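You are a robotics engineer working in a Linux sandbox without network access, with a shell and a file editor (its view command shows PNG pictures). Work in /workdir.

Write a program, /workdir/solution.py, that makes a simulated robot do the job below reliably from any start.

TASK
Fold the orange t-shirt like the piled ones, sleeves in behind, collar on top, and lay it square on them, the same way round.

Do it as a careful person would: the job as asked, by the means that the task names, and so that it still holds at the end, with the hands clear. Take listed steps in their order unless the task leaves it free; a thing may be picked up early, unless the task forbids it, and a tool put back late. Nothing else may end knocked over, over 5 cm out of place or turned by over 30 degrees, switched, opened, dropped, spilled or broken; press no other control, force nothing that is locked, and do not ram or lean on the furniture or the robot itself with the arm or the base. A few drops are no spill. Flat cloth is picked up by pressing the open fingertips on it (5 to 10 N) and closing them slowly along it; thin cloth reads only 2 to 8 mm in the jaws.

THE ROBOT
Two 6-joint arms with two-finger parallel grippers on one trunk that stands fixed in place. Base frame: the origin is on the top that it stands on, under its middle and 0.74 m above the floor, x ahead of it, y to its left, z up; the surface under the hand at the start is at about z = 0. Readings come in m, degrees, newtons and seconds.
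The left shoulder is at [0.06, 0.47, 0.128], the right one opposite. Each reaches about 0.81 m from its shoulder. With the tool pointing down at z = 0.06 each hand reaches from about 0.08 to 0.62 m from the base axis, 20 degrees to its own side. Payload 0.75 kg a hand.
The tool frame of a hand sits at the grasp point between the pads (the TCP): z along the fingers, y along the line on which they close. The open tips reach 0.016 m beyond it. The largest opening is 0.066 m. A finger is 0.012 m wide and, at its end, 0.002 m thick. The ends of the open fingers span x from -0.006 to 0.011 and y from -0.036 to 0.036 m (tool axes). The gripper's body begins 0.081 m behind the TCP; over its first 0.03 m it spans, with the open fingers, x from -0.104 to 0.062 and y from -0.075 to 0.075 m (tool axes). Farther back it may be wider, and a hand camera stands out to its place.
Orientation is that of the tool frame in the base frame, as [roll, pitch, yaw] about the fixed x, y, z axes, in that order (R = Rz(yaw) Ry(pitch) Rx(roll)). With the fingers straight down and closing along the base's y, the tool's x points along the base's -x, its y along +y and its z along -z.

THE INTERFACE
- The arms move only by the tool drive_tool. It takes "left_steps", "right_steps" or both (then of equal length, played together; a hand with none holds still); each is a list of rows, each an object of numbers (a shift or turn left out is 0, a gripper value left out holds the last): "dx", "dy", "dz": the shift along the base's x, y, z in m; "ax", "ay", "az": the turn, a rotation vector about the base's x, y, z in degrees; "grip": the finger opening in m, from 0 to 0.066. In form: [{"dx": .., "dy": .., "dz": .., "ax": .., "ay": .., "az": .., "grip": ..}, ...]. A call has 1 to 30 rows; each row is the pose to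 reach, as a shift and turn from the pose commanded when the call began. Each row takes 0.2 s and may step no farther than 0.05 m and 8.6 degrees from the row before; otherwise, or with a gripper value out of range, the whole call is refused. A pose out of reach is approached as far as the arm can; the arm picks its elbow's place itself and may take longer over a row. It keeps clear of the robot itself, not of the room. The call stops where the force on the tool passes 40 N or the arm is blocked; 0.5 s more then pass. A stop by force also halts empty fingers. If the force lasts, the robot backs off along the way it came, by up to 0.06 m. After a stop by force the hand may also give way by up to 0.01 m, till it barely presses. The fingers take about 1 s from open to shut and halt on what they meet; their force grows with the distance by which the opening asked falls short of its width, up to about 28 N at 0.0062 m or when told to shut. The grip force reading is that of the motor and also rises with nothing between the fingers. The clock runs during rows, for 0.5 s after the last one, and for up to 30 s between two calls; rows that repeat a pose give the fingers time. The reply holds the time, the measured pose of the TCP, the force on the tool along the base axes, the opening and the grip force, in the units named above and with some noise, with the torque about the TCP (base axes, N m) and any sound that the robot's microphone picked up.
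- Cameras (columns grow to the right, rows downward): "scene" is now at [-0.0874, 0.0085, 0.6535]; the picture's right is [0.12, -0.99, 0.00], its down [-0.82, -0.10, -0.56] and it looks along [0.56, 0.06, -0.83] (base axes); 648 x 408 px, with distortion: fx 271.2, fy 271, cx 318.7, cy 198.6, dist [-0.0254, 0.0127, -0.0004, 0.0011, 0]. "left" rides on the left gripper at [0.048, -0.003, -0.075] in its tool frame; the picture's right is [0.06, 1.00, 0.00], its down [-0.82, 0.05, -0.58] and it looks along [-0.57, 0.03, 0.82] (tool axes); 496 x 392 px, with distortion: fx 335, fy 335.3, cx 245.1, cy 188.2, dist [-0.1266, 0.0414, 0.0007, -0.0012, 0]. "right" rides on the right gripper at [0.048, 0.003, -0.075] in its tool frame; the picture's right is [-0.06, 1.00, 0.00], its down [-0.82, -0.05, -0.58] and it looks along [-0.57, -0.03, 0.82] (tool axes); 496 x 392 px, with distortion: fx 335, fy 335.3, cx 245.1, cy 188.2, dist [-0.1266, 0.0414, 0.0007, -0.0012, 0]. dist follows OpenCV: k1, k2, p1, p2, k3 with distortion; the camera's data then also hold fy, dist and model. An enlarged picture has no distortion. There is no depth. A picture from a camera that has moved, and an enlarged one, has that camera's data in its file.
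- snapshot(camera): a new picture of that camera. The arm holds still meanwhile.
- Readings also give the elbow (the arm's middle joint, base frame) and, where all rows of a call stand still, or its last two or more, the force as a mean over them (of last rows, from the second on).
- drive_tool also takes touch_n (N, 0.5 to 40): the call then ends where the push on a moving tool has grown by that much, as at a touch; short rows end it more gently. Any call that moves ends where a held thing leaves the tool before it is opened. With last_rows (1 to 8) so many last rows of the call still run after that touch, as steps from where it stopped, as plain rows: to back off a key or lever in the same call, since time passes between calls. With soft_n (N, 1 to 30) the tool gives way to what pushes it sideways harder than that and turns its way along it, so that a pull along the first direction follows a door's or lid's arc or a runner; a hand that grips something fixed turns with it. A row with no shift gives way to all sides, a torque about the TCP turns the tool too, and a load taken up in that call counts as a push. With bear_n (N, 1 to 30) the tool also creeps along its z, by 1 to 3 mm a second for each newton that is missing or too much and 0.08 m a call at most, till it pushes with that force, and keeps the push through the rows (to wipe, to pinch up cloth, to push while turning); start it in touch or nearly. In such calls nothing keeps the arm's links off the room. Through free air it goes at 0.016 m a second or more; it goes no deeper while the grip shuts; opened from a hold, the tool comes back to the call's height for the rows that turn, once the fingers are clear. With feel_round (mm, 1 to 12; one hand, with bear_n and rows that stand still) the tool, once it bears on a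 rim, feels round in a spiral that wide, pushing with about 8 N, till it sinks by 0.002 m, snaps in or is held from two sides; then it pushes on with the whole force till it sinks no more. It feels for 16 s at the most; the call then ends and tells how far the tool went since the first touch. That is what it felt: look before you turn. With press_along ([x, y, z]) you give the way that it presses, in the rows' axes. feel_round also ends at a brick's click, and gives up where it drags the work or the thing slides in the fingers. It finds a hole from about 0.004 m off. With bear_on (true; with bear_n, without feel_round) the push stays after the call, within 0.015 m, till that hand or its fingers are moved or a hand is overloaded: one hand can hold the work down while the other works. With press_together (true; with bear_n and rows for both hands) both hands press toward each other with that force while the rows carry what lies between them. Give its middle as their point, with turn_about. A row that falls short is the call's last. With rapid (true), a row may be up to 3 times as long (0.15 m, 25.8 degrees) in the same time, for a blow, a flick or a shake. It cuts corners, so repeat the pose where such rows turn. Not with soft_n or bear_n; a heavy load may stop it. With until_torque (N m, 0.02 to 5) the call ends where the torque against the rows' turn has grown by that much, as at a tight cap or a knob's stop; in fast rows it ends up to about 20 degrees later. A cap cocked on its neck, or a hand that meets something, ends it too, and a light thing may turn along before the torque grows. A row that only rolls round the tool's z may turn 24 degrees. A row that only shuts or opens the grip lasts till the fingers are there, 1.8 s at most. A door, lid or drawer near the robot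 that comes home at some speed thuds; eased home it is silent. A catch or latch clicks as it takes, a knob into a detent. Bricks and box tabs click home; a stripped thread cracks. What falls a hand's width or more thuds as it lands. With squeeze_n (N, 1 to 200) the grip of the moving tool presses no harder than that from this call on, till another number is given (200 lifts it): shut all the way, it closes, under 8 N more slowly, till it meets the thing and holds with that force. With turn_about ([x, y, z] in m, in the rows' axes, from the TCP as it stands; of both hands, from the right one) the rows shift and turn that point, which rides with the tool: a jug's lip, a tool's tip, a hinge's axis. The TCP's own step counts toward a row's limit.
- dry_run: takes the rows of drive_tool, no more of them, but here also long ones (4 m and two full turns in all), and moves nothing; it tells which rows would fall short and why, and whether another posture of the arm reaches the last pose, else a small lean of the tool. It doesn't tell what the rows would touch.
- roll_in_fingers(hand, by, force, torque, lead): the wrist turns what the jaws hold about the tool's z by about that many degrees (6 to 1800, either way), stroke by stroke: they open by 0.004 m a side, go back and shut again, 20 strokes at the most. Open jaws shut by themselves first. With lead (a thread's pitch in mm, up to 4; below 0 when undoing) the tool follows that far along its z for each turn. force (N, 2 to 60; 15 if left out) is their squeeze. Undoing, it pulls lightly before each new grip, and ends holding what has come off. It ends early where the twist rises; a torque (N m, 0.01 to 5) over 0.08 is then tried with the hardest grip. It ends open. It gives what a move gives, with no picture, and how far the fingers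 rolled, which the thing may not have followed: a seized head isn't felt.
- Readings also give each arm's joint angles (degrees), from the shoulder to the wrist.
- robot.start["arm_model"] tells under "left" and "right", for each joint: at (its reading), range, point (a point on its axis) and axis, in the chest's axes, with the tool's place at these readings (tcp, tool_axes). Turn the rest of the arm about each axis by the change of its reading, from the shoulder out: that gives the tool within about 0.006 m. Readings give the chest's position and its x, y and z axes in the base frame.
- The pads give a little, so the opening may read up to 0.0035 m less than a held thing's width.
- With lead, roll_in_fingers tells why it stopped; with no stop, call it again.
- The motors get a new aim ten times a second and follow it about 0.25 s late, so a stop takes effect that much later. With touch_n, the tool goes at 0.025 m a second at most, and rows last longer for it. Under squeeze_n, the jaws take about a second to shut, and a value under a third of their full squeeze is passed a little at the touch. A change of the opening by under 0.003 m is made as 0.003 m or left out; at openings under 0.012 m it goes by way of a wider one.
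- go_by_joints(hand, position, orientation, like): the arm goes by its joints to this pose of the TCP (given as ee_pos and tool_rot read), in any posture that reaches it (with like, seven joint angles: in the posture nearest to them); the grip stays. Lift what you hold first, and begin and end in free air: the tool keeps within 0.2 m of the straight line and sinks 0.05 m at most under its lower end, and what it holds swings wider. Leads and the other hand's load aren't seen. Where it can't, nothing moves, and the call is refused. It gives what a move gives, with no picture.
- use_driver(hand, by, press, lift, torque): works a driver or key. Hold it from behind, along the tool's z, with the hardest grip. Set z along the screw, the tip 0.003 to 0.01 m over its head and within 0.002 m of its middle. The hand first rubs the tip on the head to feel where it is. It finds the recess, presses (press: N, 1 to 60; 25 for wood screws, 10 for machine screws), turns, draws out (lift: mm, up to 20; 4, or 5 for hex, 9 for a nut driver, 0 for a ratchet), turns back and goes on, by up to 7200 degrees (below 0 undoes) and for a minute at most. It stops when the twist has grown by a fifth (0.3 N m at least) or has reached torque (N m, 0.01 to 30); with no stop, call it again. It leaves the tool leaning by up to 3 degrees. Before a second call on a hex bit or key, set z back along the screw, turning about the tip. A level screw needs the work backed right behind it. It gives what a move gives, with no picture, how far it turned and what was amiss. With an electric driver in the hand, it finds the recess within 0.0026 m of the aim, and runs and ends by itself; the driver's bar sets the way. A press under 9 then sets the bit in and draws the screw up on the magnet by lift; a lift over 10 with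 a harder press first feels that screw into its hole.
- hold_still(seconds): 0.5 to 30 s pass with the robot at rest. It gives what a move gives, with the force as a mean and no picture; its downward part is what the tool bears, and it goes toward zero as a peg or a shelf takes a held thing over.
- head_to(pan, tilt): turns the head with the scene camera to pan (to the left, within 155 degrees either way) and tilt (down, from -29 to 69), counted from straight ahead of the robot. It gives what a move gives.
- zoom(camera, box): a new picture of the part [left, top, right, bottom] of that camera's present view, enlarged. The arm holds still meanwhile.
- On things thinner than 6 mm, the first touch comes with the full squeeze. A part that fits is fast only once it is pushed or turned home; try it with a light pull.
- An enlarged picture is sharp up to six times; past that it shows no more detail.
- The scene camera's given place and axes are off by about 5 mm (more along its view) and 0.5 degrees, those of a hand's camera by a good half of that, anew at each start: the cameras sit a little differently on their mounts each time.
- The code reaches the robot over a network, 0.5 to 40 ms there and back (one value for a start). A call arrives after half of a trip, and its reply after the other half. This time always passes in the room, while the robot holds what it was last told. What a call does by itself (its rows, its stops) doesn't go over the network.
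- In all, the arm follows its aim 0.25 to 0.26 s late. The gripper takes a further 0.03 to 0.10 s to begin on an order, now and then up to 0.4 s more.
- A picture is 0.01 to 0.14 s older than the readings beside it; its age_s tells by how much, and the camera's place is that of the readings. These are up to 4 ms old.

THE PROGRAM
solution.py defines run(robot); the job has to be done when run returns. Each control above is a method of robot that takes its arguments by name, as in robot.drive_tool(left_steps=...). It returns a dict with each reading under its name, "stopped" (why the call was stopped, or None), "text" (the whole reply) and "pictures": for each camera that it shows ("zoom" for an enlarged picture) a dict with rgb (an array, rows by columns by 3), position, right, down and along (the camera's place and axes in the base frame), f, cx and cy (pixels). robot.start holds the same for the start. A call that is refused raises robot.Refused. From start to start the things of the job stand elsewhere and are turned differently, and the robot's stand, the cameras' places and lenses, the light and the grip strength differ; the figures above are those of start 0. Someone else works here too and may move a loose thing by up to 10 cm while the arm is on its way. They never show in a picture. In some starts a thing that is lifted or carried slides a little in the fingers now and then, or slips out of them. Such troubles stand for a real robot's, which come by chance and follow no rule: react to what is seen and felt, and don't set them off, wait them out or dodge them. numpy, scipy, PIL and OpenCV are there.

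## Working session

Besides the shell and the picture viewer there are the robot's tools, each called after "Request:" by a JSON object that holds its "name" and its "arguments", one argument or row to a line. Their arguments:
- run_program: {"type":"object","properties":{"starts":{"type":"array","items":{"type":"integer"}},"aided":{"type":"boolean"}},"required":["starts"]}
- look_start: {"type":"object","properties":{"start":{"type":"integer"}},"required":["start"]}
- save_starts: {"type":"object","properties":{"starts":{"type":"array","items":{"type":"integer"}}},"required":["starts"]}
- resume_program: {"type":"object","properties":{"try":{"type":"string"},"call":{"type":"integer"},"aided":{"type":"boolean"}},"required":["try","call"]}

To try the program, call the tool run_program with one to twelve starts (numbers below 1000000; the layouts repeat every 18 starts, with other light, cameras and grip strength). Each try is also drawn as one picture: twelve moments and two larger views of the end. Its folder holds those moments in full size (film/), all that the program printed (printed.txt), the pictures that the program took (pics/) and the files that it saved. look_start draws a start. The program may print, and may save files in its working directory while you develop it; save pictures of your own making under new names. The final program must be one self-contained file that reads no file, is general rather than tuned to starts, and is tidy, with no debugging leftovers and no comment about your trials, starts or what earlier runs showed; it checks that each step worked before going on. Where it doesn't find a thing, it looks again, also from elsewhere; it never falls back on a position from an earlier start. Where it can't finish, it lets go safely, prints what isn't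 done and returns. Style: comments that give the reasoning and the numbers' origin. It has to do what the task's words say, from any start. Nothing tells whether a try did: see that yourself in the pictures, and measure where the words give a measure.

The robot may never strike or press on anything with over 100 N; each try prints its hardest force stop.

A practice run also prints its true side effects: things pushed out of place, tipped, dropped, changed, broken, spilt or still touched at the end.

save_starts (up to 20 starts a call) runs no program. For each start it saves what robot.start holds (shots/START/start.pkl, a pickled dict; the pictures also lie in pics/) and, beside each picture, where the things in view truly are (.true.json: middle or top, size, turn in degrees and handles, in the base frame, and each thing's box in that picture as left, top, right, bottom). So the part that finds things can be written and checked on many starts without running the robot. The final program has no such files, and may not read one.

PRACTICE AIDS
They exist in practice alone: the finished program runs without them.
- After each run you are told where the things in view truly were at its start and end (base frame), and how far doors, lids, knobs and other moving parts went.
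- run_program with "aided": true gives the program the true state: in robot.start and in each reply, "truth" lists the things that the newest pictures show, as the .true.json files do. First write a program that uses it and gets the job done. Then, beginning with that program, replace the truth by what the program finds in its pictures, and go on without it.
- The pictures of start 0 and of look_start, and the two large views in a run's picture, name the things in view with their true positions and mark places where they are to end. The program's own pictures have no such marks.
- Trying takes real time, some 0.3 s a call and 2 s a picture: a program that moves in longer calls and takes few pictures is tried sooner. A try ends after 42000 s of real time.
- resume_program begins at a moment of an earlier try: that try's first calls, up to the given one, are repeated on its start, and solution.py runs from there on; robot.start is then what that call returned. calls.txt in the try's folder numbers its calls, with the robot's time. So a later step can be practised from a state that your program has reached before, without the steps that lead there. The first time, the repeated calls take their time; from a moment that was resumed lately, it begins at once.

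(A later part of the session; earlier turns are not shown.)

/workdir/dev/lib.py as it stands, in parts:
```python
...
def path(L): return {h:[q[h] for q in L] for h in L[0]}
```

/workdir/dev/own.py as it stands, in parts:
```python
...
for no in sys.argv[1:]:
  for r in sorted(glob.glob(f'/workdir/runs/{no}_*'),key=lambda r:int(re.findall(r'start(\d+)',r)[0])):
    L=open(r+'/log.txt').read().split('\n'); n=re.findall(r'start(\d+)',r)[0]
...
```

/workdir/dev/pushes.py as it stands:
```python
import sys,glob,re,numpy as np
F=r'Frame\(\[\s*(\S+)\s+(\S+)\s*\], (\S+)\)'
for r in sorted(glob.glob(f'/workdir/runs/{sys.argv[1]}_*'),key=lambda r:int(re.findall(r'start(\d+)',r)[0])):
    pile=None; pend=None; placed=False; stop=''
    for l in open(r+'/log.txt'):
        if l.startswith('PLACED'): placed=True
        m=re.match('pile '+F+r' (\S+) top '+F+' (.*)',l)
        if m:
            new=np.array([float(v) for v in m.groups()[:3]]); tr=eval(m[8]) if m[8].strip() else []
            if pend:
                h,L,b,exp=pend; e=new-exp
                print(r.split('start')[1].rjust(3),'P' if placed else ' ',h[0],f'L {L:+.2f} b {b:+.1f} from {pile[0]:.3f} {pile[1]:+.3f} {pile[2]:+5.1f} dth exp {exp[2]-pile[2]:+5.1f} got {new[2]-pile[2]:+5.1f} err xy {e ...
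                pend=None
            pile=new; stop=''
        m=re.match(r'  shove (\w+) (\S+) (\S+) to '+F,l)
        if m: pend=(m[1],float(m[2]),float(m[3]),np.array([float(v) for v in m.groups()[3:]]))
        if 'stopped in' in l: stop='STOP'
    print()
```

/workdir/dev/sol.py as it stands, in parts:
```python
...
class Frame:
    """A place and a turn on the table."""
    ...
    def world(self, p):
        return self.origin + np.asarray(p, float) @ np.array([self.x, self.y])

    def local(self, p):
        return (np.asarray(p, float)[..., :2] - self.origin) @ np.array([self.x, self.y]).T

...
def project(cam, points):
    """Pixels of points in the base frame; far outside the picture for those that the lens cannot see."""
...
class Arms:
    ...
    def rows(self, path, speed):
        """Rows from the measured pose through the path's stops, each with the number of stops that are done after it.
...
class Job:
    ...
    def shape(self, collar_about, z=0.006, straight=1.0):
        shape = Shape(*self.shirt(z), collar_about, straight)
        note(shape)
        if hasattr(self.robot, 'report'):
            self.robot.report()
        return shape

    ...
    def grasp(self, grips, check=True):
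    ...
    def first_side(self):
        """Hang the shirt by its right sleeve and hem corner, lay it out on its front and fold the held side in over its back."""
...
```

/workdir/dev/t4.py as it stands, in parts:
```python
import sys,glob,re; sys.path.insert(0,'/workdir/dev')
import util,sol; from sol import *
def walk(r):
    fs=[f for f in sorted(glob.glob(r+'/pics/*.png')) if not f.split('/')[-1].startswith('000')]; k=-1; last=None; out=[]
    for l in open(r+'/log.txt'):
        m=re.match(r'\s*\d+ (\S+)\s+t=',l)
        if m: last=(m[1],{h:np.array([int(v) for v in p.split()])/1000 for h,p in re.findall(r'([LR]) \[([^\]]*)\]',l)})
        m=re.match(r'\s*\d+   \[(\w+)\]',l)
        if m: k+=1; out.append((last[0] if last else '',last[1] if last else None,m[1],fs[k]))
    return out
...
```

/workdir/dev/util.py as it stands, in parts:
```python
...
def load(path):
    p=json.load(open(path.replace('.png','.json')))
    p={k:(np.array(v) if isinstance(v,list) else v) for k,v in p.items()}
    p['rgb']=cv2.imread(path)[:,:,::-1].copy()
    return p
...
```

View /workdir/view/g.png

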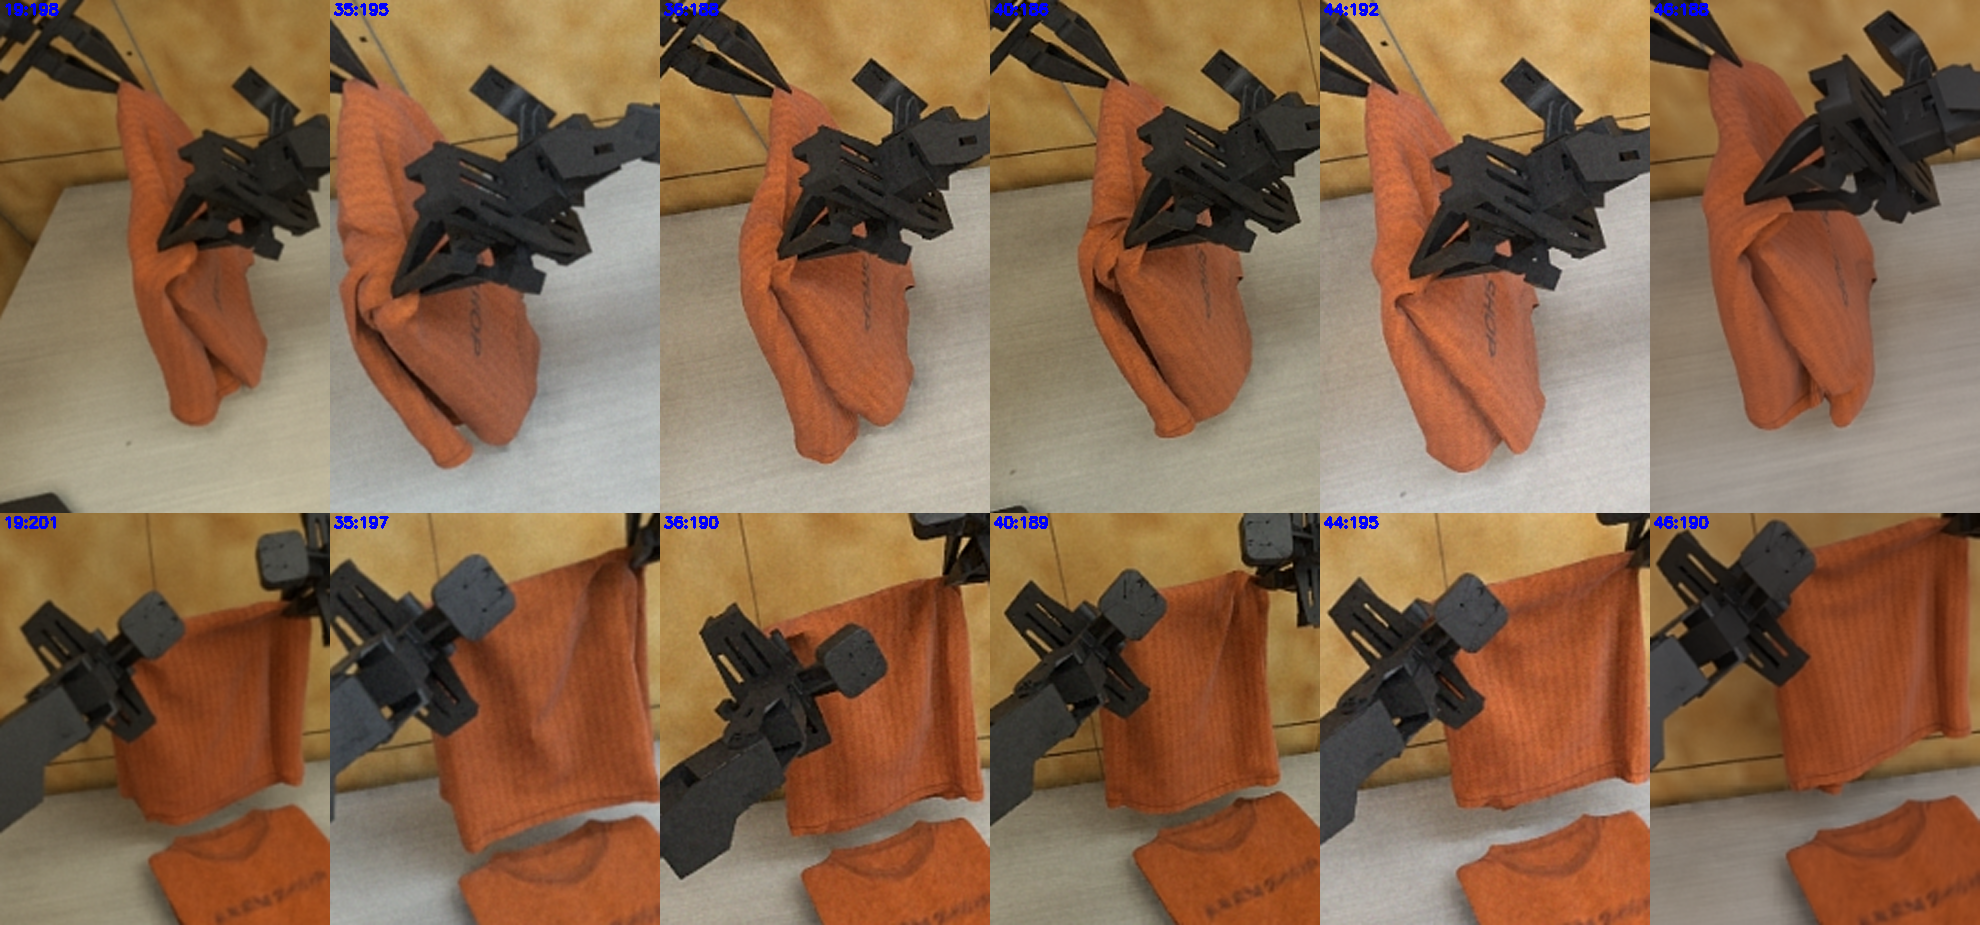

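```bash
cd /workdir && ls runs/015_start35 runs/015_start35/film; cat runs/015_start35/printed.txt | head; ls runs/015_start35/pics | tail -8; f=$(ls runs/015_start35/pics/*true* 2>/dev/null | tail -1); cat $f 2>/dev/null; python - <<'E'
import json,glob
print(open(sorted(glob.glob('/workdir/shots/0/pics/*scene*.true.json'))[0]).read())
E
which gcc g++ cc clang rustc; nproc; free -g; python -c "import numba" ; python -c "import mujoco"; python -c "import torch"
```

```text
runs/015_start35:
calls.txt
film
film.png
log.txt
pics
printed.txt
solution.py

runs/015_start35/film:
00_0s.png
01_30s.png
02_54s.png
03_76s.png
04_105s.png
05_145s.png
06_175s.png
07_195s.png
08_217s.png
09_244s.png
10_262s.png
11_279s.png
231_scene.json
231_scene.png
233_scene.json
233_scene.png
240_scene.json
240_scene.png
241_scene.json
241_scene.png
{"time_s": 0.0, "things": [{"name": "work t-shirt", "centre": [0.305, 0.002, 0.007], "corners": [[0.234, 0.274, 0.014], [0.075, -0.2, 0.01], [0.32, -0.353, 0.007], [0.504, 0.348, 0.002]], "top_z": 0.03, "own_corners": [[0.471, 0.162, 0.002], [0.259, -0.288, 0.002], [0.268, -0.342, 0.008], [0.506, 0.33, 0.018]], "lies_open": 0.46, "neck": [0.261, 0.04, 0.01], "box": [234, 147, 476, 306]}]}
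2
               total        used        free      shared  buff/cache   available
Mem:               3           0           3           0           0           3
Swap:              0           0           0which: no gcc in (/usr/local/sbin:/usr/local/bin:/usr/sbin:/usr/bin:/sbin:/bin)
which: no g++ in (/usr/local/sbin:/usr/local/bin:/usr/sbin:/usr/bin:/sbin:/bin)
which: no cc in (/usr/local/sbin:/usr/local/bin:/usr/sbin:/usr/bin:/sbin:/bin)
which: no clang in (/usr/local/sbin:/usr/local/bin:/usr/sbin:/usr/bin:/sbin:/bin)
which: no rustc in (/usr/local/sbin:/usr/local/bin:/usr/sbin:/usr/bin:/sbin:/bin)
Traceback (most recent call last):
  File "<string>", line 1, in <module>
    import numba
ModuleNotFoundError: No module named 'numba'
Traceback (most recent call last):
  File "<string>", line 1, in <module>
    import torch
ModuleNotFoundError: No module named 'torch'
```

```bash
cd /workdir && cat dev/t4.py | head -30; cat > dev/slv.py <<'E'
import sys,glob,re
sys.path.insert(0,'/workdir/dev')
from util import *
import sol
no=sys.argv[1]; rows=[]
def rect(p,fr,z=0.006,xs=(0.03,0.25),ys=(-0.06,0.11),res=0.0007):
    X,Y=np.meshgrid(np.arange(xs[0],xs[1],res),np.arange(ys[1],ys[0],-res))
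    W=fr.world(np.stack([X,Y],-1)); uv=np.nan_to_num(project(p,np.concatenate([W,np.full(W.shape[:2]+(1,),z)],-1)),nan=-10).astype(np.float32)
    im=cv2.remap(p['rgb'],uv[...,0],uv[...,1],cv2.INTER_CUBIC)[:,:,::-1].copy()
    px=lambda q:(int((q[0]-xs[0])/res),int((ys[1]-q[1])/res))
    for s in (0.1,0.15,0.2): cv2.line(im,px((s,-0.06)),px((s,-0.045)),(255,0,0),1)
    cv2.line(im,px((0.03,0)),px((0.045,0)),(255,0,0),1)
    return im,px
for r in sorted(glob.glob(f'/workdir/runs/{no}_*'),key=lambda r:int(re.findall(r'start(\d+)',r)[0])):
    fs=[f for f in sorted(glob.glob(r+'/pics/*.png')) if not f.split('/')[-1].startswith('000')]; k=-1; sel=[]; tip=None
    for l in open(r+'/log.txt'):
        m=re.match(r'loose Frame\(\[\s*(\S+)\s+(\S+)\s*\], (\S+)\)',l)
        if m and not sel: fr=sol.Frame((float(m[1]),float(m[2])),float(m[3])-59)
        m=re.match(r'\s*\d+   \[(\w+)\]',l)
        if m:
            k+=1
            if m[1]=='left': sel.append(fs[k])
        m=re.match(r'\s*\d+ first_side.grasp.*L \[(.*?)\]',l)
        if m and len(sel)<3: tip=fr.local(np.array([int(v) for v in m[1].split()])/1000)
    ims=[]
    for f in sel[:2]:
        im,px=rect(load(f),fr); cv2.circle(im,px(tip),4,(255,255,0),-1); cv2.putText(im,re.findall(r'start(\d+)',r)[0]+':'+f.split('/')[-1][:3],(3,14),0,0.5,(255,0,0),2); ims.append(im)
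    rows.append(np.hstack(ims))
while len(rows)%3: rows.append(np.zeros_like(rows[0]))
cv2.imwrite('/workdir/view/g.png',np.vstack([np.hstack(rows[i:i+3]) for i in range(0,len(rows),3)]))
E
python dev/slv.py 015
```

```text
import sys,glob,re; sys.path.insert(0,'/workdir/dev')
import util,sol; from sol import *
def walk(r):
    fs=[f for f in sorted(glob.glob(r+'/pics/*.png')) if not f.split('/')[-1].startswith('000')]; k=-1; last=None; out=[]
    for l in open(r+'/log.txt'):
        m=re.match(r'\s*\d+ (\S+)\s+t=',l)
        if m: last=(m[1],{h:np.array([int(v) for v in p.split()])/1000 for h,p in re.findall(r'([LR]) \[([^\]]*)\]',l)})
        m=re.match(r'\s*\d+   \[(\w+)\]',l)
        if m: k+=1; out.append((last[0] if last else '',last[1] if last else None,m[1],fs[k]))
    return out
F=r'Frame\(\[\s*(\S+)\s+(\S+)\s*\], (\S+)\)'
if __name__=='__main__':
  for s in (18,19,20,21,22,23,25,29,31,35):
    r=f'/workdir/runs/014_start{s}'; W=walk(r); log=open(r+'/log.txt').read()
    m=re.search('PLACED pile '+F+r'.*\n.*neck (\[.*?\]) corners (\[\[.*?\]\])',log); pile=Frame((float(m[1]),float(m[2])),float(m[3])); c=np.array(eval(m[5]))
    _,h,_,f=[w for w in W if w[0]=='place.carry' and w[2]=='scene'][1]
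    cam=util.load(f); res=[]
    for z in (0.1,0.13,0.16):
        plan=Plan(cam,z); x=PILE_FOOT+0.345+0.02
        e=[plan.edge(pile.world((x,sg*0.14)),sg*pile.y,0.06,0.07) for sg in (1,-1)]
        res.append(None if None in e else (round((e[0]-e[1])/2,3),round(0.28+sum(e),3)))
    print(s,'hang',res,'| true shoulder centre %.3f foot %.3f'%((c[0,1]+c[3,1])/2,(c[1,1]+c[2,1])/2))
  for s in (18,19,20,21,22,23,25,29,31,35):
    r=f'/workdir/runs/014_start{s}'; W=[w for w in walk(r) if w[0]=='halve.carry']
    h=W[1][1]; mid=(h['L']+h['R'])/2; frame=Frame(mid,azimuth(h['R']-h['L'])+90)
    plan=Plan(util.load(W[0][3]),0.01); out=[]
    for sg in (1,-1):
        out.append([plan.edge(frame.world((x,sg*0.14)),sg*frame.y,0.06,0.06) for x in (0.05,0.035,0.02,0.005,-0.02)])
    hc=[]
    for w,sg,hh in ((W[1],1,'L'),(W[2],-1,'R')):
```

View /workdir/view/g.png

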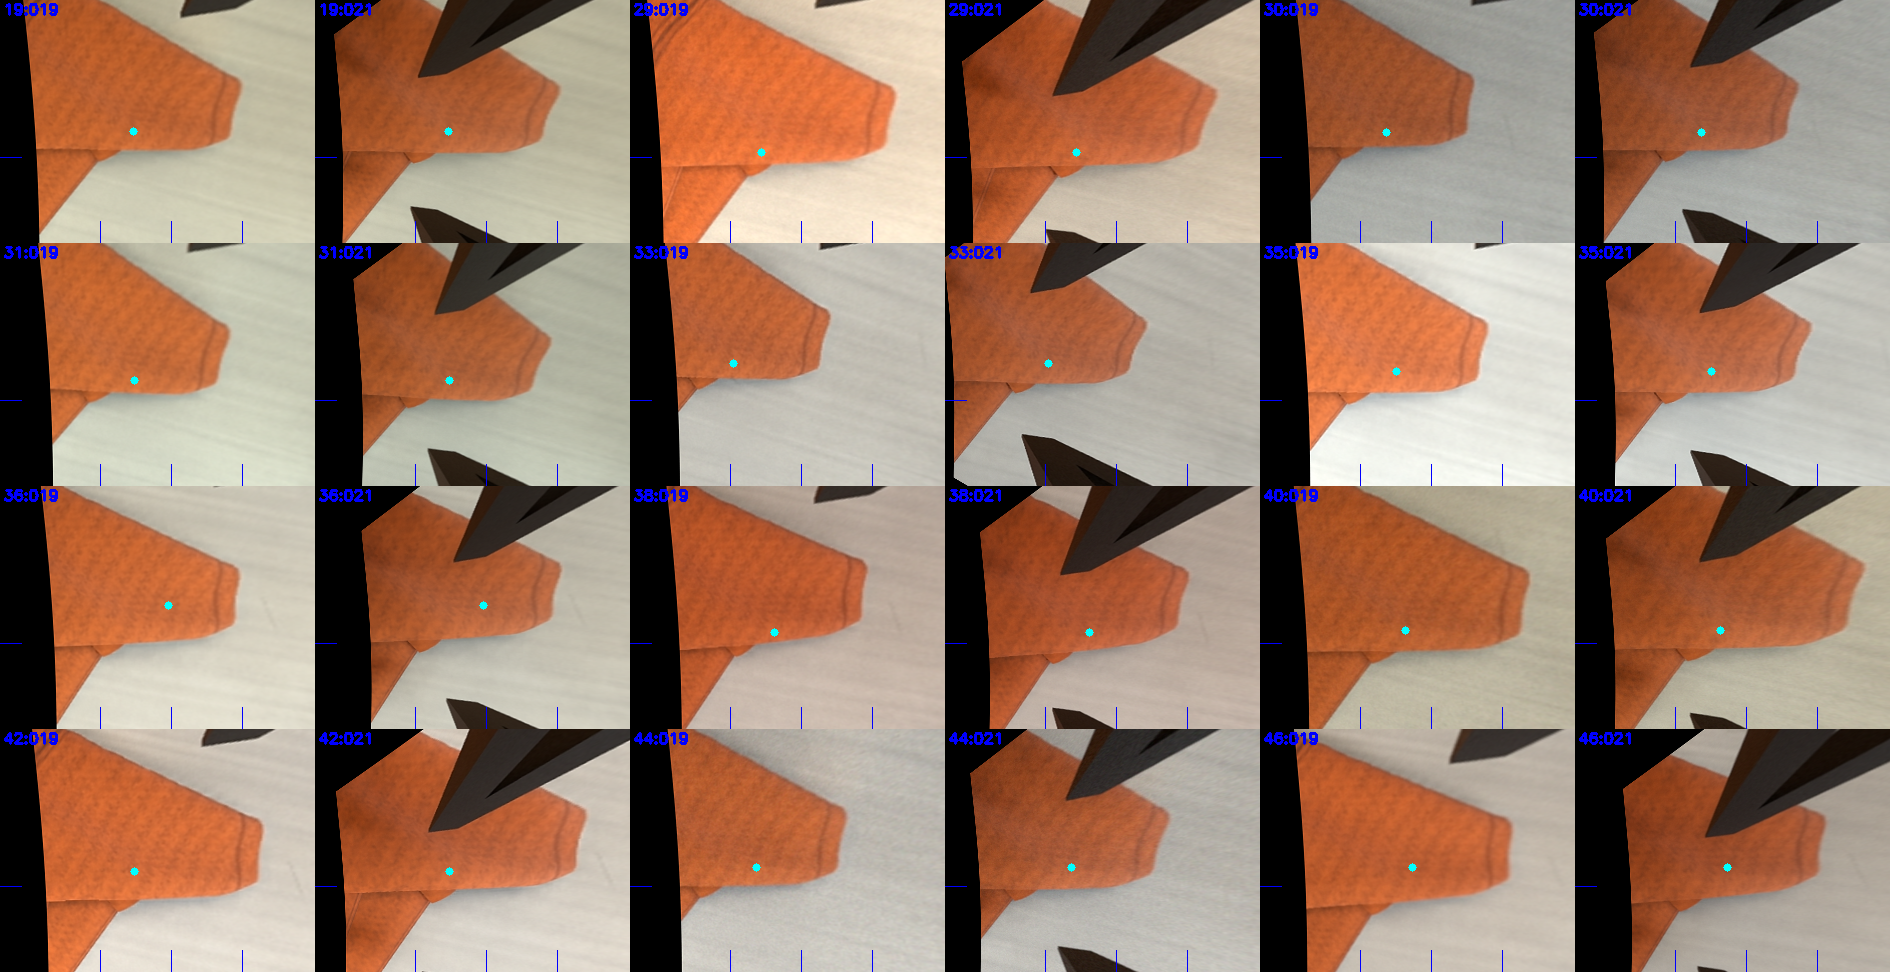

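```bash
cd /workdir && cat dev/t2.py dev/mock.py
```

```text
import sys; sys.path.insert(0,'/workdir/dev')
import mock,sol,rig; from sol import *
rig.log=print
half=np.array([(-0.143,-0.63),(0.2485,-0.63),(0.2485,-0.25),(0.31,-0.25),(0.373,-0.11),(0.214,0),(0.093,0.043),(0.077,0.06),(0.04,0.038),(-0.04,0.038),(-0.077,0.06),(-0.093,0.043),(-0.143,0.025)])
sleeve=np.array([(-0.1,0),(-0.2,-0.08),(-0.17,-0.22),(-0.1,-0.25)])
for v,pile in [(dict(),Frame((0.47,-0.68),-19)),(dict(droop=0.09,lift=0.03,taut=0.015,s=0.145,yaw=-60),Frame((0.39,-0.645),19)),(dict(s=0.125,droop=0.05,lift=0),Frame((0.44,-0.41),0))]:
    P.update(v); print('=====',v)
    m=mock.Mock(); job=Job(rig.Spy(m) if len(sys.argv)>1 else m); m.pile=[(pile.world(PILED),0.039)]
    m.polys=[(Frame((0.44,-0.22 if pile.origin[1]<-0.5 else -0.02),5).world(LOOSE),0.006)]
    old,olds=job.slide,job.shove
    def slide(now,goal,*a,**k):
        old(now,goal,*a,**k); m.polys=[(goal.world(now.local(q)),z) for q,z in m.polys]
        if len(a)>2 and now is goal: m.polys=[(f.world(half),0.006),(f.world(sleeve),0.006)]
    def shove(*a):
        goal=olds(*a); m.pile=[(goal.world(PILED),m.pile[0][1]),(goal.world(PILED),0.005),(goal.world(PILED),0.02)]; return goal
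    job.slide,job.shove=slide,shove
    job.park(); job.make_room(); job.first_side(); print('-- second')
    f=Frame((0.308,0.26),0); m.polys=[(f.world(half*[1,0.96]),0.006),(f.world(sleeve),0.006)]; job.smooth(); m.polys.pop(); job.second_side(); print('-- halve')
    m.polys=[(Frame((0.308,0.35),0).world(mock.strip(0.143,0.143,0.69)),0.006)]; job.line_up(); job.halve()
    m.polys=[(Frame((0.32,0.17),-4).world(mock.strip(0.143,0.143,0.36)),0.006)]
    for n in ('aside','fetch','place','restore'):
        print('--',n); getattr(job,n)()
        if n=='place': m.polys=[]; m.pile[0]=(m.pile[0][0],0.06)
    print('t',m.t)
import sys,pickle,numpy as np,cv2
sys.path.insert(0,'/workdir/dev')
from scipy.spatial.transform import Rotation as Rot
def ik(sh,p,R):
    w=p-R.apply([0,0,0.2])-sh; az=np.arctan2(w[1],w[0]); r=np.hypot(w[0],w[1]); d=np.linalg.norm(w); a,b=0.306,0.30
    if d>a+b-0.005: return 'far %.3f'%d
    el=np.degrees(np.pi-np.arccos((a*a+b*b-d*d)/(2*a*b))); up=np.arctan2(w[2],r)+np.arccos((a*a+d*d-b*b)/(2*a*d))
    j2=90-np.degrees(up)-10   # from vertical, approx offset
    fa=up-np.radians(el); f=np.array([np.cos(az)*np.cos(fa),np.sin(az)*np.cos(fa),np.sin(fa)]); z=R.apply([0,0,1])
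    j6=np.degrees(np.arccos(np.clip(f@z,-1,1)))
    side=np.array([-np.sin(az),np.cos(az),0]); n=np.cross(f,z); n/=np.linalg.norm(n)+1e-9
    j5=np.degrees(np.arctan2(np.cross(side,n)@f,side@n)); y=R.apply([0,1,0]); j7=np.degrees(np.arctan2(np.cross(n,y)@z,n@y))
    out=[]
    if j6>120: out.append('pitch %.0f'%j6)
    if j6<15: out.append('wrist straight %.0f'%j6)
    if abs(j7)>160: out.append('roll %.0f'%j7)
    if abs(j5)>120: out.append('j5 %.0f'%j5)
    if j2<-70 or el>165: out.append('j2 %.0f el %.0f'%(j2,el))
    return ' '.join(out)
BALLS=np.array([(-0.09,0,-0.112,0.03),(-0.05,0,-0.13,0.018),(0.05,0,-0.078,0.014)]+[(x,y,-0.093,0.018) for x in(-0.02,0.02) for y in(-0.06,-0.03,0,0.03,0.06)]+[(0,0,z,0.032) for z in(-0.13,-0.165,-0.2)]+[(0,0,-0.04,0.022)])
def balls(sh,p,R):
    w=p-R.apply([0,0,0.2])-sh; az=np.arctan2(w[1],w[0]); r=np.hypot(w[0],w[1]); d=min(np.linalg.norm(w),0.6); a,b=0.306,0.30
    up=np.arctan2(w[2],r)+np.arccos((a*a+d*d-b*b)/(2*a*d)); el=a*np.array([np.cos(az)*np.cos(up),np.sin(az)*np.cos(up),np.sin(up)])
    arm=[(*(sh+el+(w-el)*f),0.035) for f in np.linspace(0,1,8)]
    return np.vstack([np.c_[p+R.apply(BALLS[:,:3]),BALLS[:,3]],arm])
class Mock:
    class Refused(Exception): pass
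    def __init__(s,n=8):
        s.start=pickle.load(open(f'/workdir/shots/{n}/start.pkl','rb')); s.t=0; s.polys=[]
        s.p={h:np.array(s.start[h+'_ee_pos']) for h in('left','right')}; s.R={h:Rot.from_euler('xyz',s.start[h+'_tool_rot'],degrees=True) for h in s.p}
        s.w=dict.fromkeys(s.p,0.066); s.f=dict.fromkeys(s.p,0); s.head=(0,50)
    def reply(s):
        r=dict(stopped=None,text='',t=round(s.t,1))
        for h in s.p: r.update({h+'_ee_pos':s.p[h].copy(),h+'_tool_rot':s.R[h].as_euler('xyz',degrees=True),h+'_width':s.w[h],h+'_gripper_force':28,h+'_wrist_force':[0,0,s.f[h]]})
        return r
    def head_to(s,pan,tilt): s.head=(pan,tilt); s.t+=1; return s.reply()
    def zoom(s,**k): return s.reply()
    def hold_still(s,seconds): s.t+=seconds; return s.reply()
    def drive_tool(s,**k):
        import traceback
        who='.'.join([f.name for f in traceback.extract_stack()[-6:-1] if f.name not in('drive','follow','still','<module>')][-2:])
        SH={h:np.array([0.06,0.47 if h=='left' else -0.47,0.128]) for h in s.p}
        base={h:(s.p[h],s.R[h]) for h in s.p}; hs=[h for h in s.p if k.get(h+'_steps')]; n=len(k[hs[0]+'_steps']); assert n<=30
        bad={h:[] for h in s.p}; gap=(9,); pole=(9,); low=(9,)
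        for i in range(n):
            for h in hs:
                r=k[h+'_steps'][i]; p0,R0=base[h]
                p=p0+[r.get(a,0) for a in('dx','dy','dz')]; R=Rot.from_rotvec([r.get(a,0) for a in('ax','ay','az')],degrees=True)*R0
                assert np.linalg.norm(p-s.p[h])<=0.05 and np.degrees((R*s.R[h].inv()).magnitude())<=8.6
                s.p[h],s.R[h]=p,R
                if 'grip' in r: assert 0<=r['grip']<=0.066; s.w[h]=max(r['grip'],0.0025)
                e=ik(SH[h],p,R)
                if e: bad[h].append(f'{p.round(2)} {e}')
                s.f[h]=k.get('bear_n',0)
            B={h:balls(SH[h],s.p[h],s.R[h]) for h in s.p}; L,R_=B['left'],B['right']
            d=np.linalg.norm(L[:,None,:3]-R_[None,:,:3],axis=-1)-L[:,None,3]-R_[None,:,3]
            gap=min(gap,(round(d.min(),3),np.unravel_index(d.argmin(),d.shape),tuple(s.p['left'].round(2)),tuple(s.p['right'].round(2))))
            for h in hs:
                d=np.hypot(B[h][:,0],B[h][:,1])-B[h][:,3]-np.where(B[h][:,2]<0.12,0.055,0.03); pole=min(pole,(round(d.min(),3),h,int(d.argmin()),tuple(s.p[h].round(2))))
                d=B[h][:13,2]-B[h][:13,3]; low=min(low,(round(d.min(),3),h,int(d.argmin()),tuple(s.p[h].round(2))))
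        f=lambda t:str(t).replace('np.float64','').replace('np.int64','')
        for h in hs:
            if bad[h]: print('   !!',who,h,len(bad[h]),bad[h][0],'...',bad[h][-1])
        if gap[0]<0.035: print('   !! gap',who,f(gap))
        if pole[0]<0.03: print('   !! pole',who,f(pole))
        if low[0]<0.03: print('   !! low',who,f(low))
        s.t+=0.5+0.2*n; return s.reply()
    def snapshot(s,camera):
        c=dict(s.start['pictures'][camera])
        if camera=='scene':
            R=Rot.from_euler('ZY',s.head,degrees=True); c.update(along=R.apply([1,0,0]),right=R.apply([0,-1,0]),down=R.apply([0,0,-1]))
        else:
            R=s.R[camera]; c.update(position=s.p[camera]+R.apply([0.048,0,-0.075]),right=R.apply([0,1,0]),down=R.apply([-0.819,0,-0.574]),along=R.apply([-0.574,0,0.819]))
        c.pop('dist'); H,W=c['rgb'].shape[:2]; u,v=np.meshgrid(np.arange(W),np.arange(H))
        d=c['along']+((u-c['cx'])/c['f'])[...,None]*c['right']+((v-c['cy'])/c['fy'])[...,None]*c['down']
        im=np.full((H,W,3),200,np.uint8)
        for poly,z in s.polys+getattr(s,'pile',[]):
            m=np.zeros((2400,2400),np.uint8); cv2.fillPoly(m,[((np.array(poly)+1.2)*1000).astype(np.int32)],1)
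            t=(z-c['position'][2])/np.minimum(d[...,2],-1e-3); q=np.clip(((c['position']+t[...,None]*d)[...,:2]+1.2)*1000,0,2399).astype(int)
            im[m[q[...,1],q[...,0]]>0]=(200,100,52)
        c['rgb']=im; r=s.reply(); r['pictures']={camera:c}; return r
def strip(w0,w1,L):
    "x across, y to the collar (0 at the tips)"
    return np.array([(-w0,-L),(w1,-L),(w1,-0.036),(0.093,-0.017),(0.077,0),(0.04,-0.022),(-0.04,-0.022),(-0.077,0),(-0.093,-0.017),(-w0,-0.036)])
```

```bash
cd /workdir && grep -h -E "sticks out|foot \{|  more" runs/015_*/log.txt | cut -c1-200; cat dev/t3.py | head -40; python dev/pushes.py 015 | head -70
```

```text
  more {'left': 0.03, 'right': 0.0} [0.02321429 0.36851667]
  sleeve sticks out 0.003318762725782779 at 0.036099206271093476
  more {'left': 0.03425758112689903, 'right': 0.018432596024945513} [0.00473815 0.27205919]
  foot {'left': array([-0.007, -0.007, -0.009, -0.01 , -0.012, -0.021]), 'right': array([-0.002, -0.002, -0.002, -0.003, -0.003, -0.003])}
  more {'left': 0.02, 'right': 0.02} None
  more {'left': 0.02, 'right': 0.0} [0.00678571 0.37388333]
  sleeve sticks out -0.0 at 0.6890943654620831
  more {'left': 0.08135265529742856, 'right': 0.05500476190476156} [0.03488095 0.30843095]
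  foot {'left': array([-0.007, -0.009, -0.009, -0.01 , -0.011, -0.012]), 'right': array([0.004, 0.005, 0.005, 0.005, 0.006, 0.006])}
  more {'left': 0.02, 'right': 0.02} None
  more {'left': 0.02, 'right': 0.0} [0.00875    0.36815833]
  sleeve sticks out 0.008377962052184051 at 0.04569745827041882
  more {'left': 0.02975099429175687, 'right': 0.0} [0.02434939 0.26784781]
  foot {'left': array([-0.011, -0.011, -0.012, -0.012, -0.013, -0.015]), 'right': array([-0.011, -0.011, -0.011, -0.012, -0.012, -0.012])}
  more {'left': 0.02, 'right': 0.0} [-0.02130495  0.36771108]
  sleeve sticks out -0.0 at 0.6841102765969481
  more {'left': 0.04796887180074383, 'right': 0.026099333777481304} [-0.00635444  0.269237  ]
  foot {'left': array([-0.001, -0.001, -0.001, -0.001, -0.004, -0.011]), 'right': array([0.009, 0.01 , 0.01 , 0.01 , 0.01 , 0.01 ])}
  more {'left': 0.03, 'right': 0.02} None
  more {'left': 0.02, 'right': 0.0} [0.01607143 0.37405   ]
  sleeve sticks out 0.007543021273775642 at 0.0713829690767287
  more {'left': 0.04402746545941805, 'right': 0.02995789473684196} [0.00233918 0.27638246]
  foot {'left': array([0.015, 0.015, 0.014, 0.013, 0.012, 0.009]), 'right': array([0.004, 0.003, 0.003, 0.003, 0.002, 0.002])}
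  more {'left': 0.01, 'right': 0.036430311355310385} [-0.0931044  0.3716804]
  sleeve sticks out -0.0 at 0.6925766103726274
  more {'left': 0.07836716224548912, 'right': 0.05516727082123016} [0.02996322 0.30852244]
  foot {'left': array([0.011, 0.01 , 0.01 , 0.009, 0.008, 0.005]), 'right': array([0.006, 0.006, 0.005, 0.005, 0.004, 0.004])}
  more {'left': 0.02, 'right': 0.0} [-0.0425      0.35791667]
  sleeve sticks out 0.0014285278948259945 at 0.04276688027929604
  more {'left': 0.057320691863186946, 'right': 0.0397856968576108} [-0.01936522  0.26827372]
  foot {'left': array([ 0.002,  0.002,  0.001,  0.001, -0.   , -0.001]), 'right': array([-0.002, -0.002, -0.003, -0.003, -0.004, -0.004])}
  more {'left': 0.03, 'right': 0.0} [0.04035714 0.38551667]
  sleeve sticks out 0.024311188337800188 at 0.05584581940225214
  more {'left': 0.06302489632694452, 'right': 0.028392314118629858} [0.02885177 0.29150722]
  foot {'left': array([0.016, 0.016, 0.016, 0.016, 0.015]), 'right': array([ 0.004,  0.003,  0.003,  0.002,  0.001, -0.   ])}
import sys,time; sys.path.insert(0,'/workdir/dev')
from sol import *
rng=np.random.default_rng(int(sys.argv[1]) if len(sys.argv)>1 else 0); plate=np.array([0.06,-0.47])
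H={0:(.384,-.595,-9),1:(.39,-.645,19),2:(.435,-.572,2),3:(.464,-.651,10),4:(.497,-.543,-3),5:(.368,-.56,5),6:(.439,-.558,3),7:(.452,-.632,20),8:(.392,-.572,8),9:(.401,-.557,10),10:(.447,-.593,-5),13:(.371,-.637,6),17:(.343,-.626,-19),20:(.35,-.6,20),21:(.5,-.62,-20),22:(.368,-.402,5)}
def go(p,miss,bias):
    out=[]
    for i in range(10):
        if miss(*p)<(1 if i<6 else 1.5): return p,out
        l,b=plan_push(Frame(p,p[2]),miss,plate); tr=l if not(l<0 and p[1]>-0.2) else max(l,-0.13); e=arc(p,tr,b)
        q=np.array(arc((p[0],p[1],p[2]+bias[np.sign(l)]+rng.normal(0,1.2)),tr,b))+rng.normal(0,[0.004,0.005,1.2])
        if abs(l)>0.1: bias[np.sign(l)]-=0.6*np.clip(q[2]-e[2],-5,5)
        out.append(f'{tr:.2f}/{b:.1f}'+('!%.0f'%(1000*crowding(q,plate)) if crowding(q,plate)>0.01 else '')); p=q
    return p,out+['FAIL']
for n,h in H.items():
    bias={1:rng.normal(0,2),-1:rng.normal(0,2)}
    t=time.time(); p,o=go(np.array(h),in_reach_of_both,bias); p2,o2=go(p,around(Frame(h,h[2]),0.026,14),bias)
    print(n,h,*o,np.round(p,3).tolist(),'| back',*o2,np.round(p2-h,3).tolist())
 19   r L +0.27 b -2.4 from 0.394 -0.625 +18.3 dth exp -37.1 got -37.7 err xy +0.008 +0.015 th  -0.6  | true [(np.float64(-0.01), np.float64(-0.008), -1), (np.float64(0.0), np.float64(-0.01), -2)]
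 19   r L +0.21 b +2.4 from 0.403 -0.345 -19.4 dth exp +28.8 got +29.5 err xy -0.007 +0.006 th  +0.7  | true []
 19   r L -0.03 b -1.8 from 0.414 -0.132 +10.1 dth exp  +3.1 got  +4.0 err xy -0.001 +0.014 th  +0.9  | true []
 19 P l L -0.24 b +2.4 from 0.418 -0.143 +16.2 dth exp -11.0 got  -8.9 err xy +0.007 +0.009 th  +2.1  | true []
 19 P r L -0.19 b +2.4 from 0.440 -0.213  +7.3 dth exp -26.8 got -23.9 err xy +0.010 +0.014 th  +2.9  | true [(np.float64(-0.017), np.float64(-0.012), -1), (np.float64(-0.005), np.float64(-0.005), -2)]
 19 P r L -0.28 b -1.6 from 0.429 -0.391 -16.6 dth exp +26.1 got +25.7 err xy +0.014 +0.004 th  -0.4  | true [(np.float64(-0.012), np.float64(-0.011), 0), (np.float64(-0.001), np.float64(0.002), -1)]
 19 P r L -0.04 b -2.4 from 0.425 -0.669  +9.1 dth exp  +6.2 got  +4.4 err xy +0.001 +0.003 th  -1.8  | true [(np.float64(-0.012), np.float64(-0.011), 2), (np.float64(-0.002), np.float64(-0.003), -2)]
 19 P r L +0.09 b +2.0 from 0.435 -0.710 +13.5 dth exp +10.3 got  +9.2 err xy -0.025 +0.006 th  -1.1  | true [(np.float64(-0.004), np.float64(-0.015), 5), (np.float64(0.009), np.float64(-0.027), 2)]



 31   r L +0.21 b -1.6 from 0.376 -0.640  +5.5 dth exp -19.3 got -16.0 err xy +0.004 -0.001 th  +3.3  | true [(np.float64(-0.006), np.float64(-0.002), 0), (np.float64(0.008), np.float64(-0.013), -2)]
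 31   r L +0.27 b +1.4 from 0.395 -0.433 -10.5 dth exp +21.7 got +23.3 err xy +0.001 +0.008 th  +1.6  | true []
 31 P r L -0.22 b +2.0 from 0.389 -0.149 +17.1 dth exp -25.8 got -17.1 err xy +0.028 +0.010 th  +8.7  | true [(np.float64(-0.005), np.float64(-0.005), -2), (np.float64(0.011), np.float64(-0.002), -2)]
 31 P r L -0.15 b +2.2 from 0.434 -0.361  +0.0 dth exp -18.9 got -14.1 err xy +0.020 -0.001 th  +4.8  | true [(np.float64(-0.012), np.float64(0.0), -1), (np.float64(0.002), np.float64(0.003), -1)]
 31 P r L -0.21 b -0.2 from 0.430 -0.509 -14.1 dth exp  +2.4 got  +5.8 err xy +0.010 -0.007 th  +3.4  | true [(np.float64(-0.008), np.float64(0.0), -3), (np.float64(0.008), np.float64(-0.003), -2)]
 31 P r L +0.07 b +2.4 from 0.392 -0.721  -8.3 dth exp +10.3 got +11.9 err xy -0.010 -0.003 th  +1.6  | true [(np.float64(-0.007), np.float64(-0.003), -1), (np.float64(0.014), np.float64(-0.01), -4)]


 35   r L +0.19 b +0.6 from 0.349 -0.622 -18.2 dth exp  +6.7 got  +8.5 err xy -0.004 +0.016 th  +1.8  | true [(np.float64(-0.005), np.float64(0.001), 0), (np.float64(0.009), np.float64(-0.01), -2)]
 35   r L +0.26 b +1.4 from 0.395 -0.418  -9.7 dth exp +20.4 got +20.7 err xy -0.016 -0.007 th  +0.3  | true []
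 35 P r L -0.24 b +1.2 from 0.377 -0.168 +12.1 dth exp -16.5 got -13.8 err xy +0.016 -0.008 th  +2.7  | true [(np.float64(-0.01), np.float64(0.002), 0), (np.float64(0.008), np.float64(0.002), -1)]
 35 P r L -0.22 b +1.8 from 0.409 -0.415  -1.7 dth exp -23.2 got -23.9 err xy -0.012 +0.002 th  -0.7  | true [(np.float64(0.005), np.float64(-0.002), 1), (np.float64(0.018), np.float64(0.002), 1)]

 36   r L +0.21 b +0.8 from 0.392 -0.584  -9.0 dth exp  +9.7 got +11.2 err xy +0.003 +0.008 th  +1.5  | true [(np.float64(-0.013), np.float64(-0.009), 1), (np.float64(0.004), np.float64(-0.013), -1)]
 36   r L +0.19 b +0.6 from 0.410 -0.367  +2.2 dth exp  +6.7 got  +9.0 err xy -0.009 +0.015 th  +2.3  | true []
 36 P r L -0.24 b +1.0 from 0.379 -0.143 +13.3 dth exp -13.7 got  -7.0 err xy +0.025 +0.024 th  +6.7  | true [(np.float64(-0.013), np.float64(-0.02), -1), (np.float64(0.002), np.float64(0.001), 0)]
 36 P r L -0.16 b +2.4 from 0.431 -0.357  +6.3 dth exp -22.6 got -18.7 err xy +0.004 +0.015 th  +3.9  | true [(np.float64(-0.016), np.float64(-0.015), -3), (np.float64(0.002), np.float64(-0.007), -2)]
 36 P r L -0.09 b +0.4 from 0.421 -0.505 -12.4 dth exp  -2.0 got  -4.0 err xy +0.011 +0.011 th  -2.0  | true [(np.float64(-0.019), np.float64(-0.017), 1), (np.float64(0.0), np.float64(-0.009), 2)]


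 40   r L +0.15 b +1.6 from 0.500 -0.534  -3.5 dth exp +13.7 got +13.0 err xy -0.001 +0.002 th  -0.7  | true [(np.float64(-0.014), np.float64(-0.003), 0), (np.float64(0.001), np.float64(0.001), -2)]
 40   r L +0.23 b +0.6 from 0.490 -0.382  +9.5 dth exp  +7.8 got  +8.0 err xy +0.000 +0.003 th  +0.2  | true []
 40 P r L -0.18 b +1.0 from 0.430 -0.146 +21.6 dth exp -10.3 got  -5.8 err xy +0.012 +0.023 th  +4.5  | true []
 40 P r L -0.10 b +2.4 from 0.493 -0.295 +15.8 dth exp -14.5 got -14.4 err xy -0.004 +0.019 th  +0.1  | true [(np.float64(-0.013), np.float64(-0.016), -2), (np.float64(0.003), np.float64(-0.007), -2)]
 40 P r L -0.15 b +0.0 from 0.505 -0.379  +1.4 dth exp  +0.0 got  +0.9 err xy +0.010 +0.016 th  +0.9  | true [(np.float64(-0.013), np.float64(-0.015), -1), (np.float64(0.001), np.float64(-0.003), -1)]
 40 P r L +0.09 b -0.8 from 0.518 -0.513  +2.3 dth exp  -4.1 got  -0.8 err xy +0.000 +0.012 th  +3.3  | true [(np.float64(-0.014), np.float64(-0.014), -4), (np.float64(0.002), np.float64(-0.024), -4)]
 40 P r L -0.12 b +1.4 from 0.517 -0.411  +1.5 dth exp  -9.7 got  -9.8 err xy +0.000 +0.025 th  -0.1  | true [(np.float64(-0.016), np.float64(-0.013), -5), (np.float64(-0.003), np.float64(-0.017), -3)]
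 40 P r L -0.03 b +0.0 from 0.510 -0.506  -8.3 dth exp  +0.0 got  +0.2 err xy +0.003 +0.020 th  +0.2  | true [(np.float64(-0.016), np.float64(-0.011), -5), (np.float64(-0.002), np.float64(-0.012), -3)]

 42   r L +0.19 b +0.4 from 0.453 -0.568  +2.5 dth exp  +4.5 got  +5.4 err xy +0.002 +0.004 th  +0.9  | true [(np.float64(-0.011), np.float64(-0.003), 1), (np.float64(0.003), np.float64(-0.001), -1)]
 42   r L +0.21 b +0.2 from 0.439 -0.369  +7.9 dth exp  +2.4 got  +1.3 err xy +0.006 +0.007 th  -1.1  | true []
 42 P l L -0.21 b +0.4 from 0.406 -0.139 +11.0 dth exp  -2.5 got  -1.1 err xy -0.003 +0.004 th  +1.4  | true [(np.float64(-0.008), np.float64(-0.018), -2)]
 42 P r L -0.16 b +0.4 from 0.421 -0.243  +9.9 dth exp  -3.8 got  -1.9 err xy +0.007 +0.008 th  +1.9  | true [(np.float64(-0.009), np.float64(-0.012), -3), (np.float64(0.005), np.float64(0.005), -2)]
 42 P r L -0.16 b +1.0 from 0.451 -0.398  +8.0 dth exp  -9.4 got -10.3 err xy +0.006 +0.006 th  -0.9  | true [(np.float64(-0.012), np.float64(-0.012), -1), (np.float64(0.005), np.float64(-0.006), -1)]

 44   r L +0.21 b -0.6 from 0.404 -0.602  +7.9 dth exp  -7.2 got  -9.3 err xy +0.017 -0.013 th  -2.1  | true [(np.float64(-0.005), np.float64(0.015), 0), (np.float64(0.013), np.float64(0.006), -2)]
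 44   r L +0.24 b +0.8 from 0.405 -0.406  -1.4 dth exp +11.0 got +11.1 err xy +0.001 -0.005 th  +0.1  | true []
 44 P r L -0.19 b +1.0 from 0.389 -0.173  +9.3 dth exp -11.2 got -10.4 err xy +0.009 -0.010 th  +0.8  | true [(np.float64(-0.007), np.float64(0.014), 2), (np.float64(0.011), np.float64(0.02), 1)]
 44 P r L -0.22 b -0.2 from 0.411 -0.377  -1.1 dth exp  +2.6 got  +5.7 err xy +0.010 -0.014 th  +3.1  | true [(np.float64(-0.007), np.float64(0.015), 0), (np.float64(0.012), np.float64(0.026), -1)]

 46   r L +0.21 b +0.8 from 0.437 -0.597  -5.2 dth exp  +9.6 got  +6.2 err xy +0.011 -0.002 th  -3.4  | true [(np.float64(-0.006), np.float64(0.005), 1), (np.float64(0.009), np.float64(0.002), -1)]
 46   r L +0.24 b +1.0 from 0.450 -0.389  +1.0 dth exp +13.7 got +12.2 err xy +0.003 -0.002 th  -1.5  | true []
 46 P l L -0.21 b +1.0 from 0.419 -0.155 +12.7 dth exp  -5.2 got  -7.2 err xy +0.000 -0.007 th  -2.0  | true [(np.float64(-0.004), np.float64(-0.002), 0)]
 46 P r L -0.19 b +0.4 from 0.435 -0.250  +5.5 dth exp  -4.4 got  -6.2 err xy -0.001 -0.007 th  -1.8  | true [(np.float64(-0.005), np.float64(0.006), 0), (np.float64(0.01), np.float64(0.016), 2)]
 46 P r L -0.13 b +0.4 from 0.445 -0.452  -0.7 dth exp  -3.1 got  -5.1 err xy -0.004 -0.013 th  -2.0  | true [(np.float64(-0.004), np.float64(0.011), 0), (np.float64(0.011), np.float64(0.012), 2)]
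```

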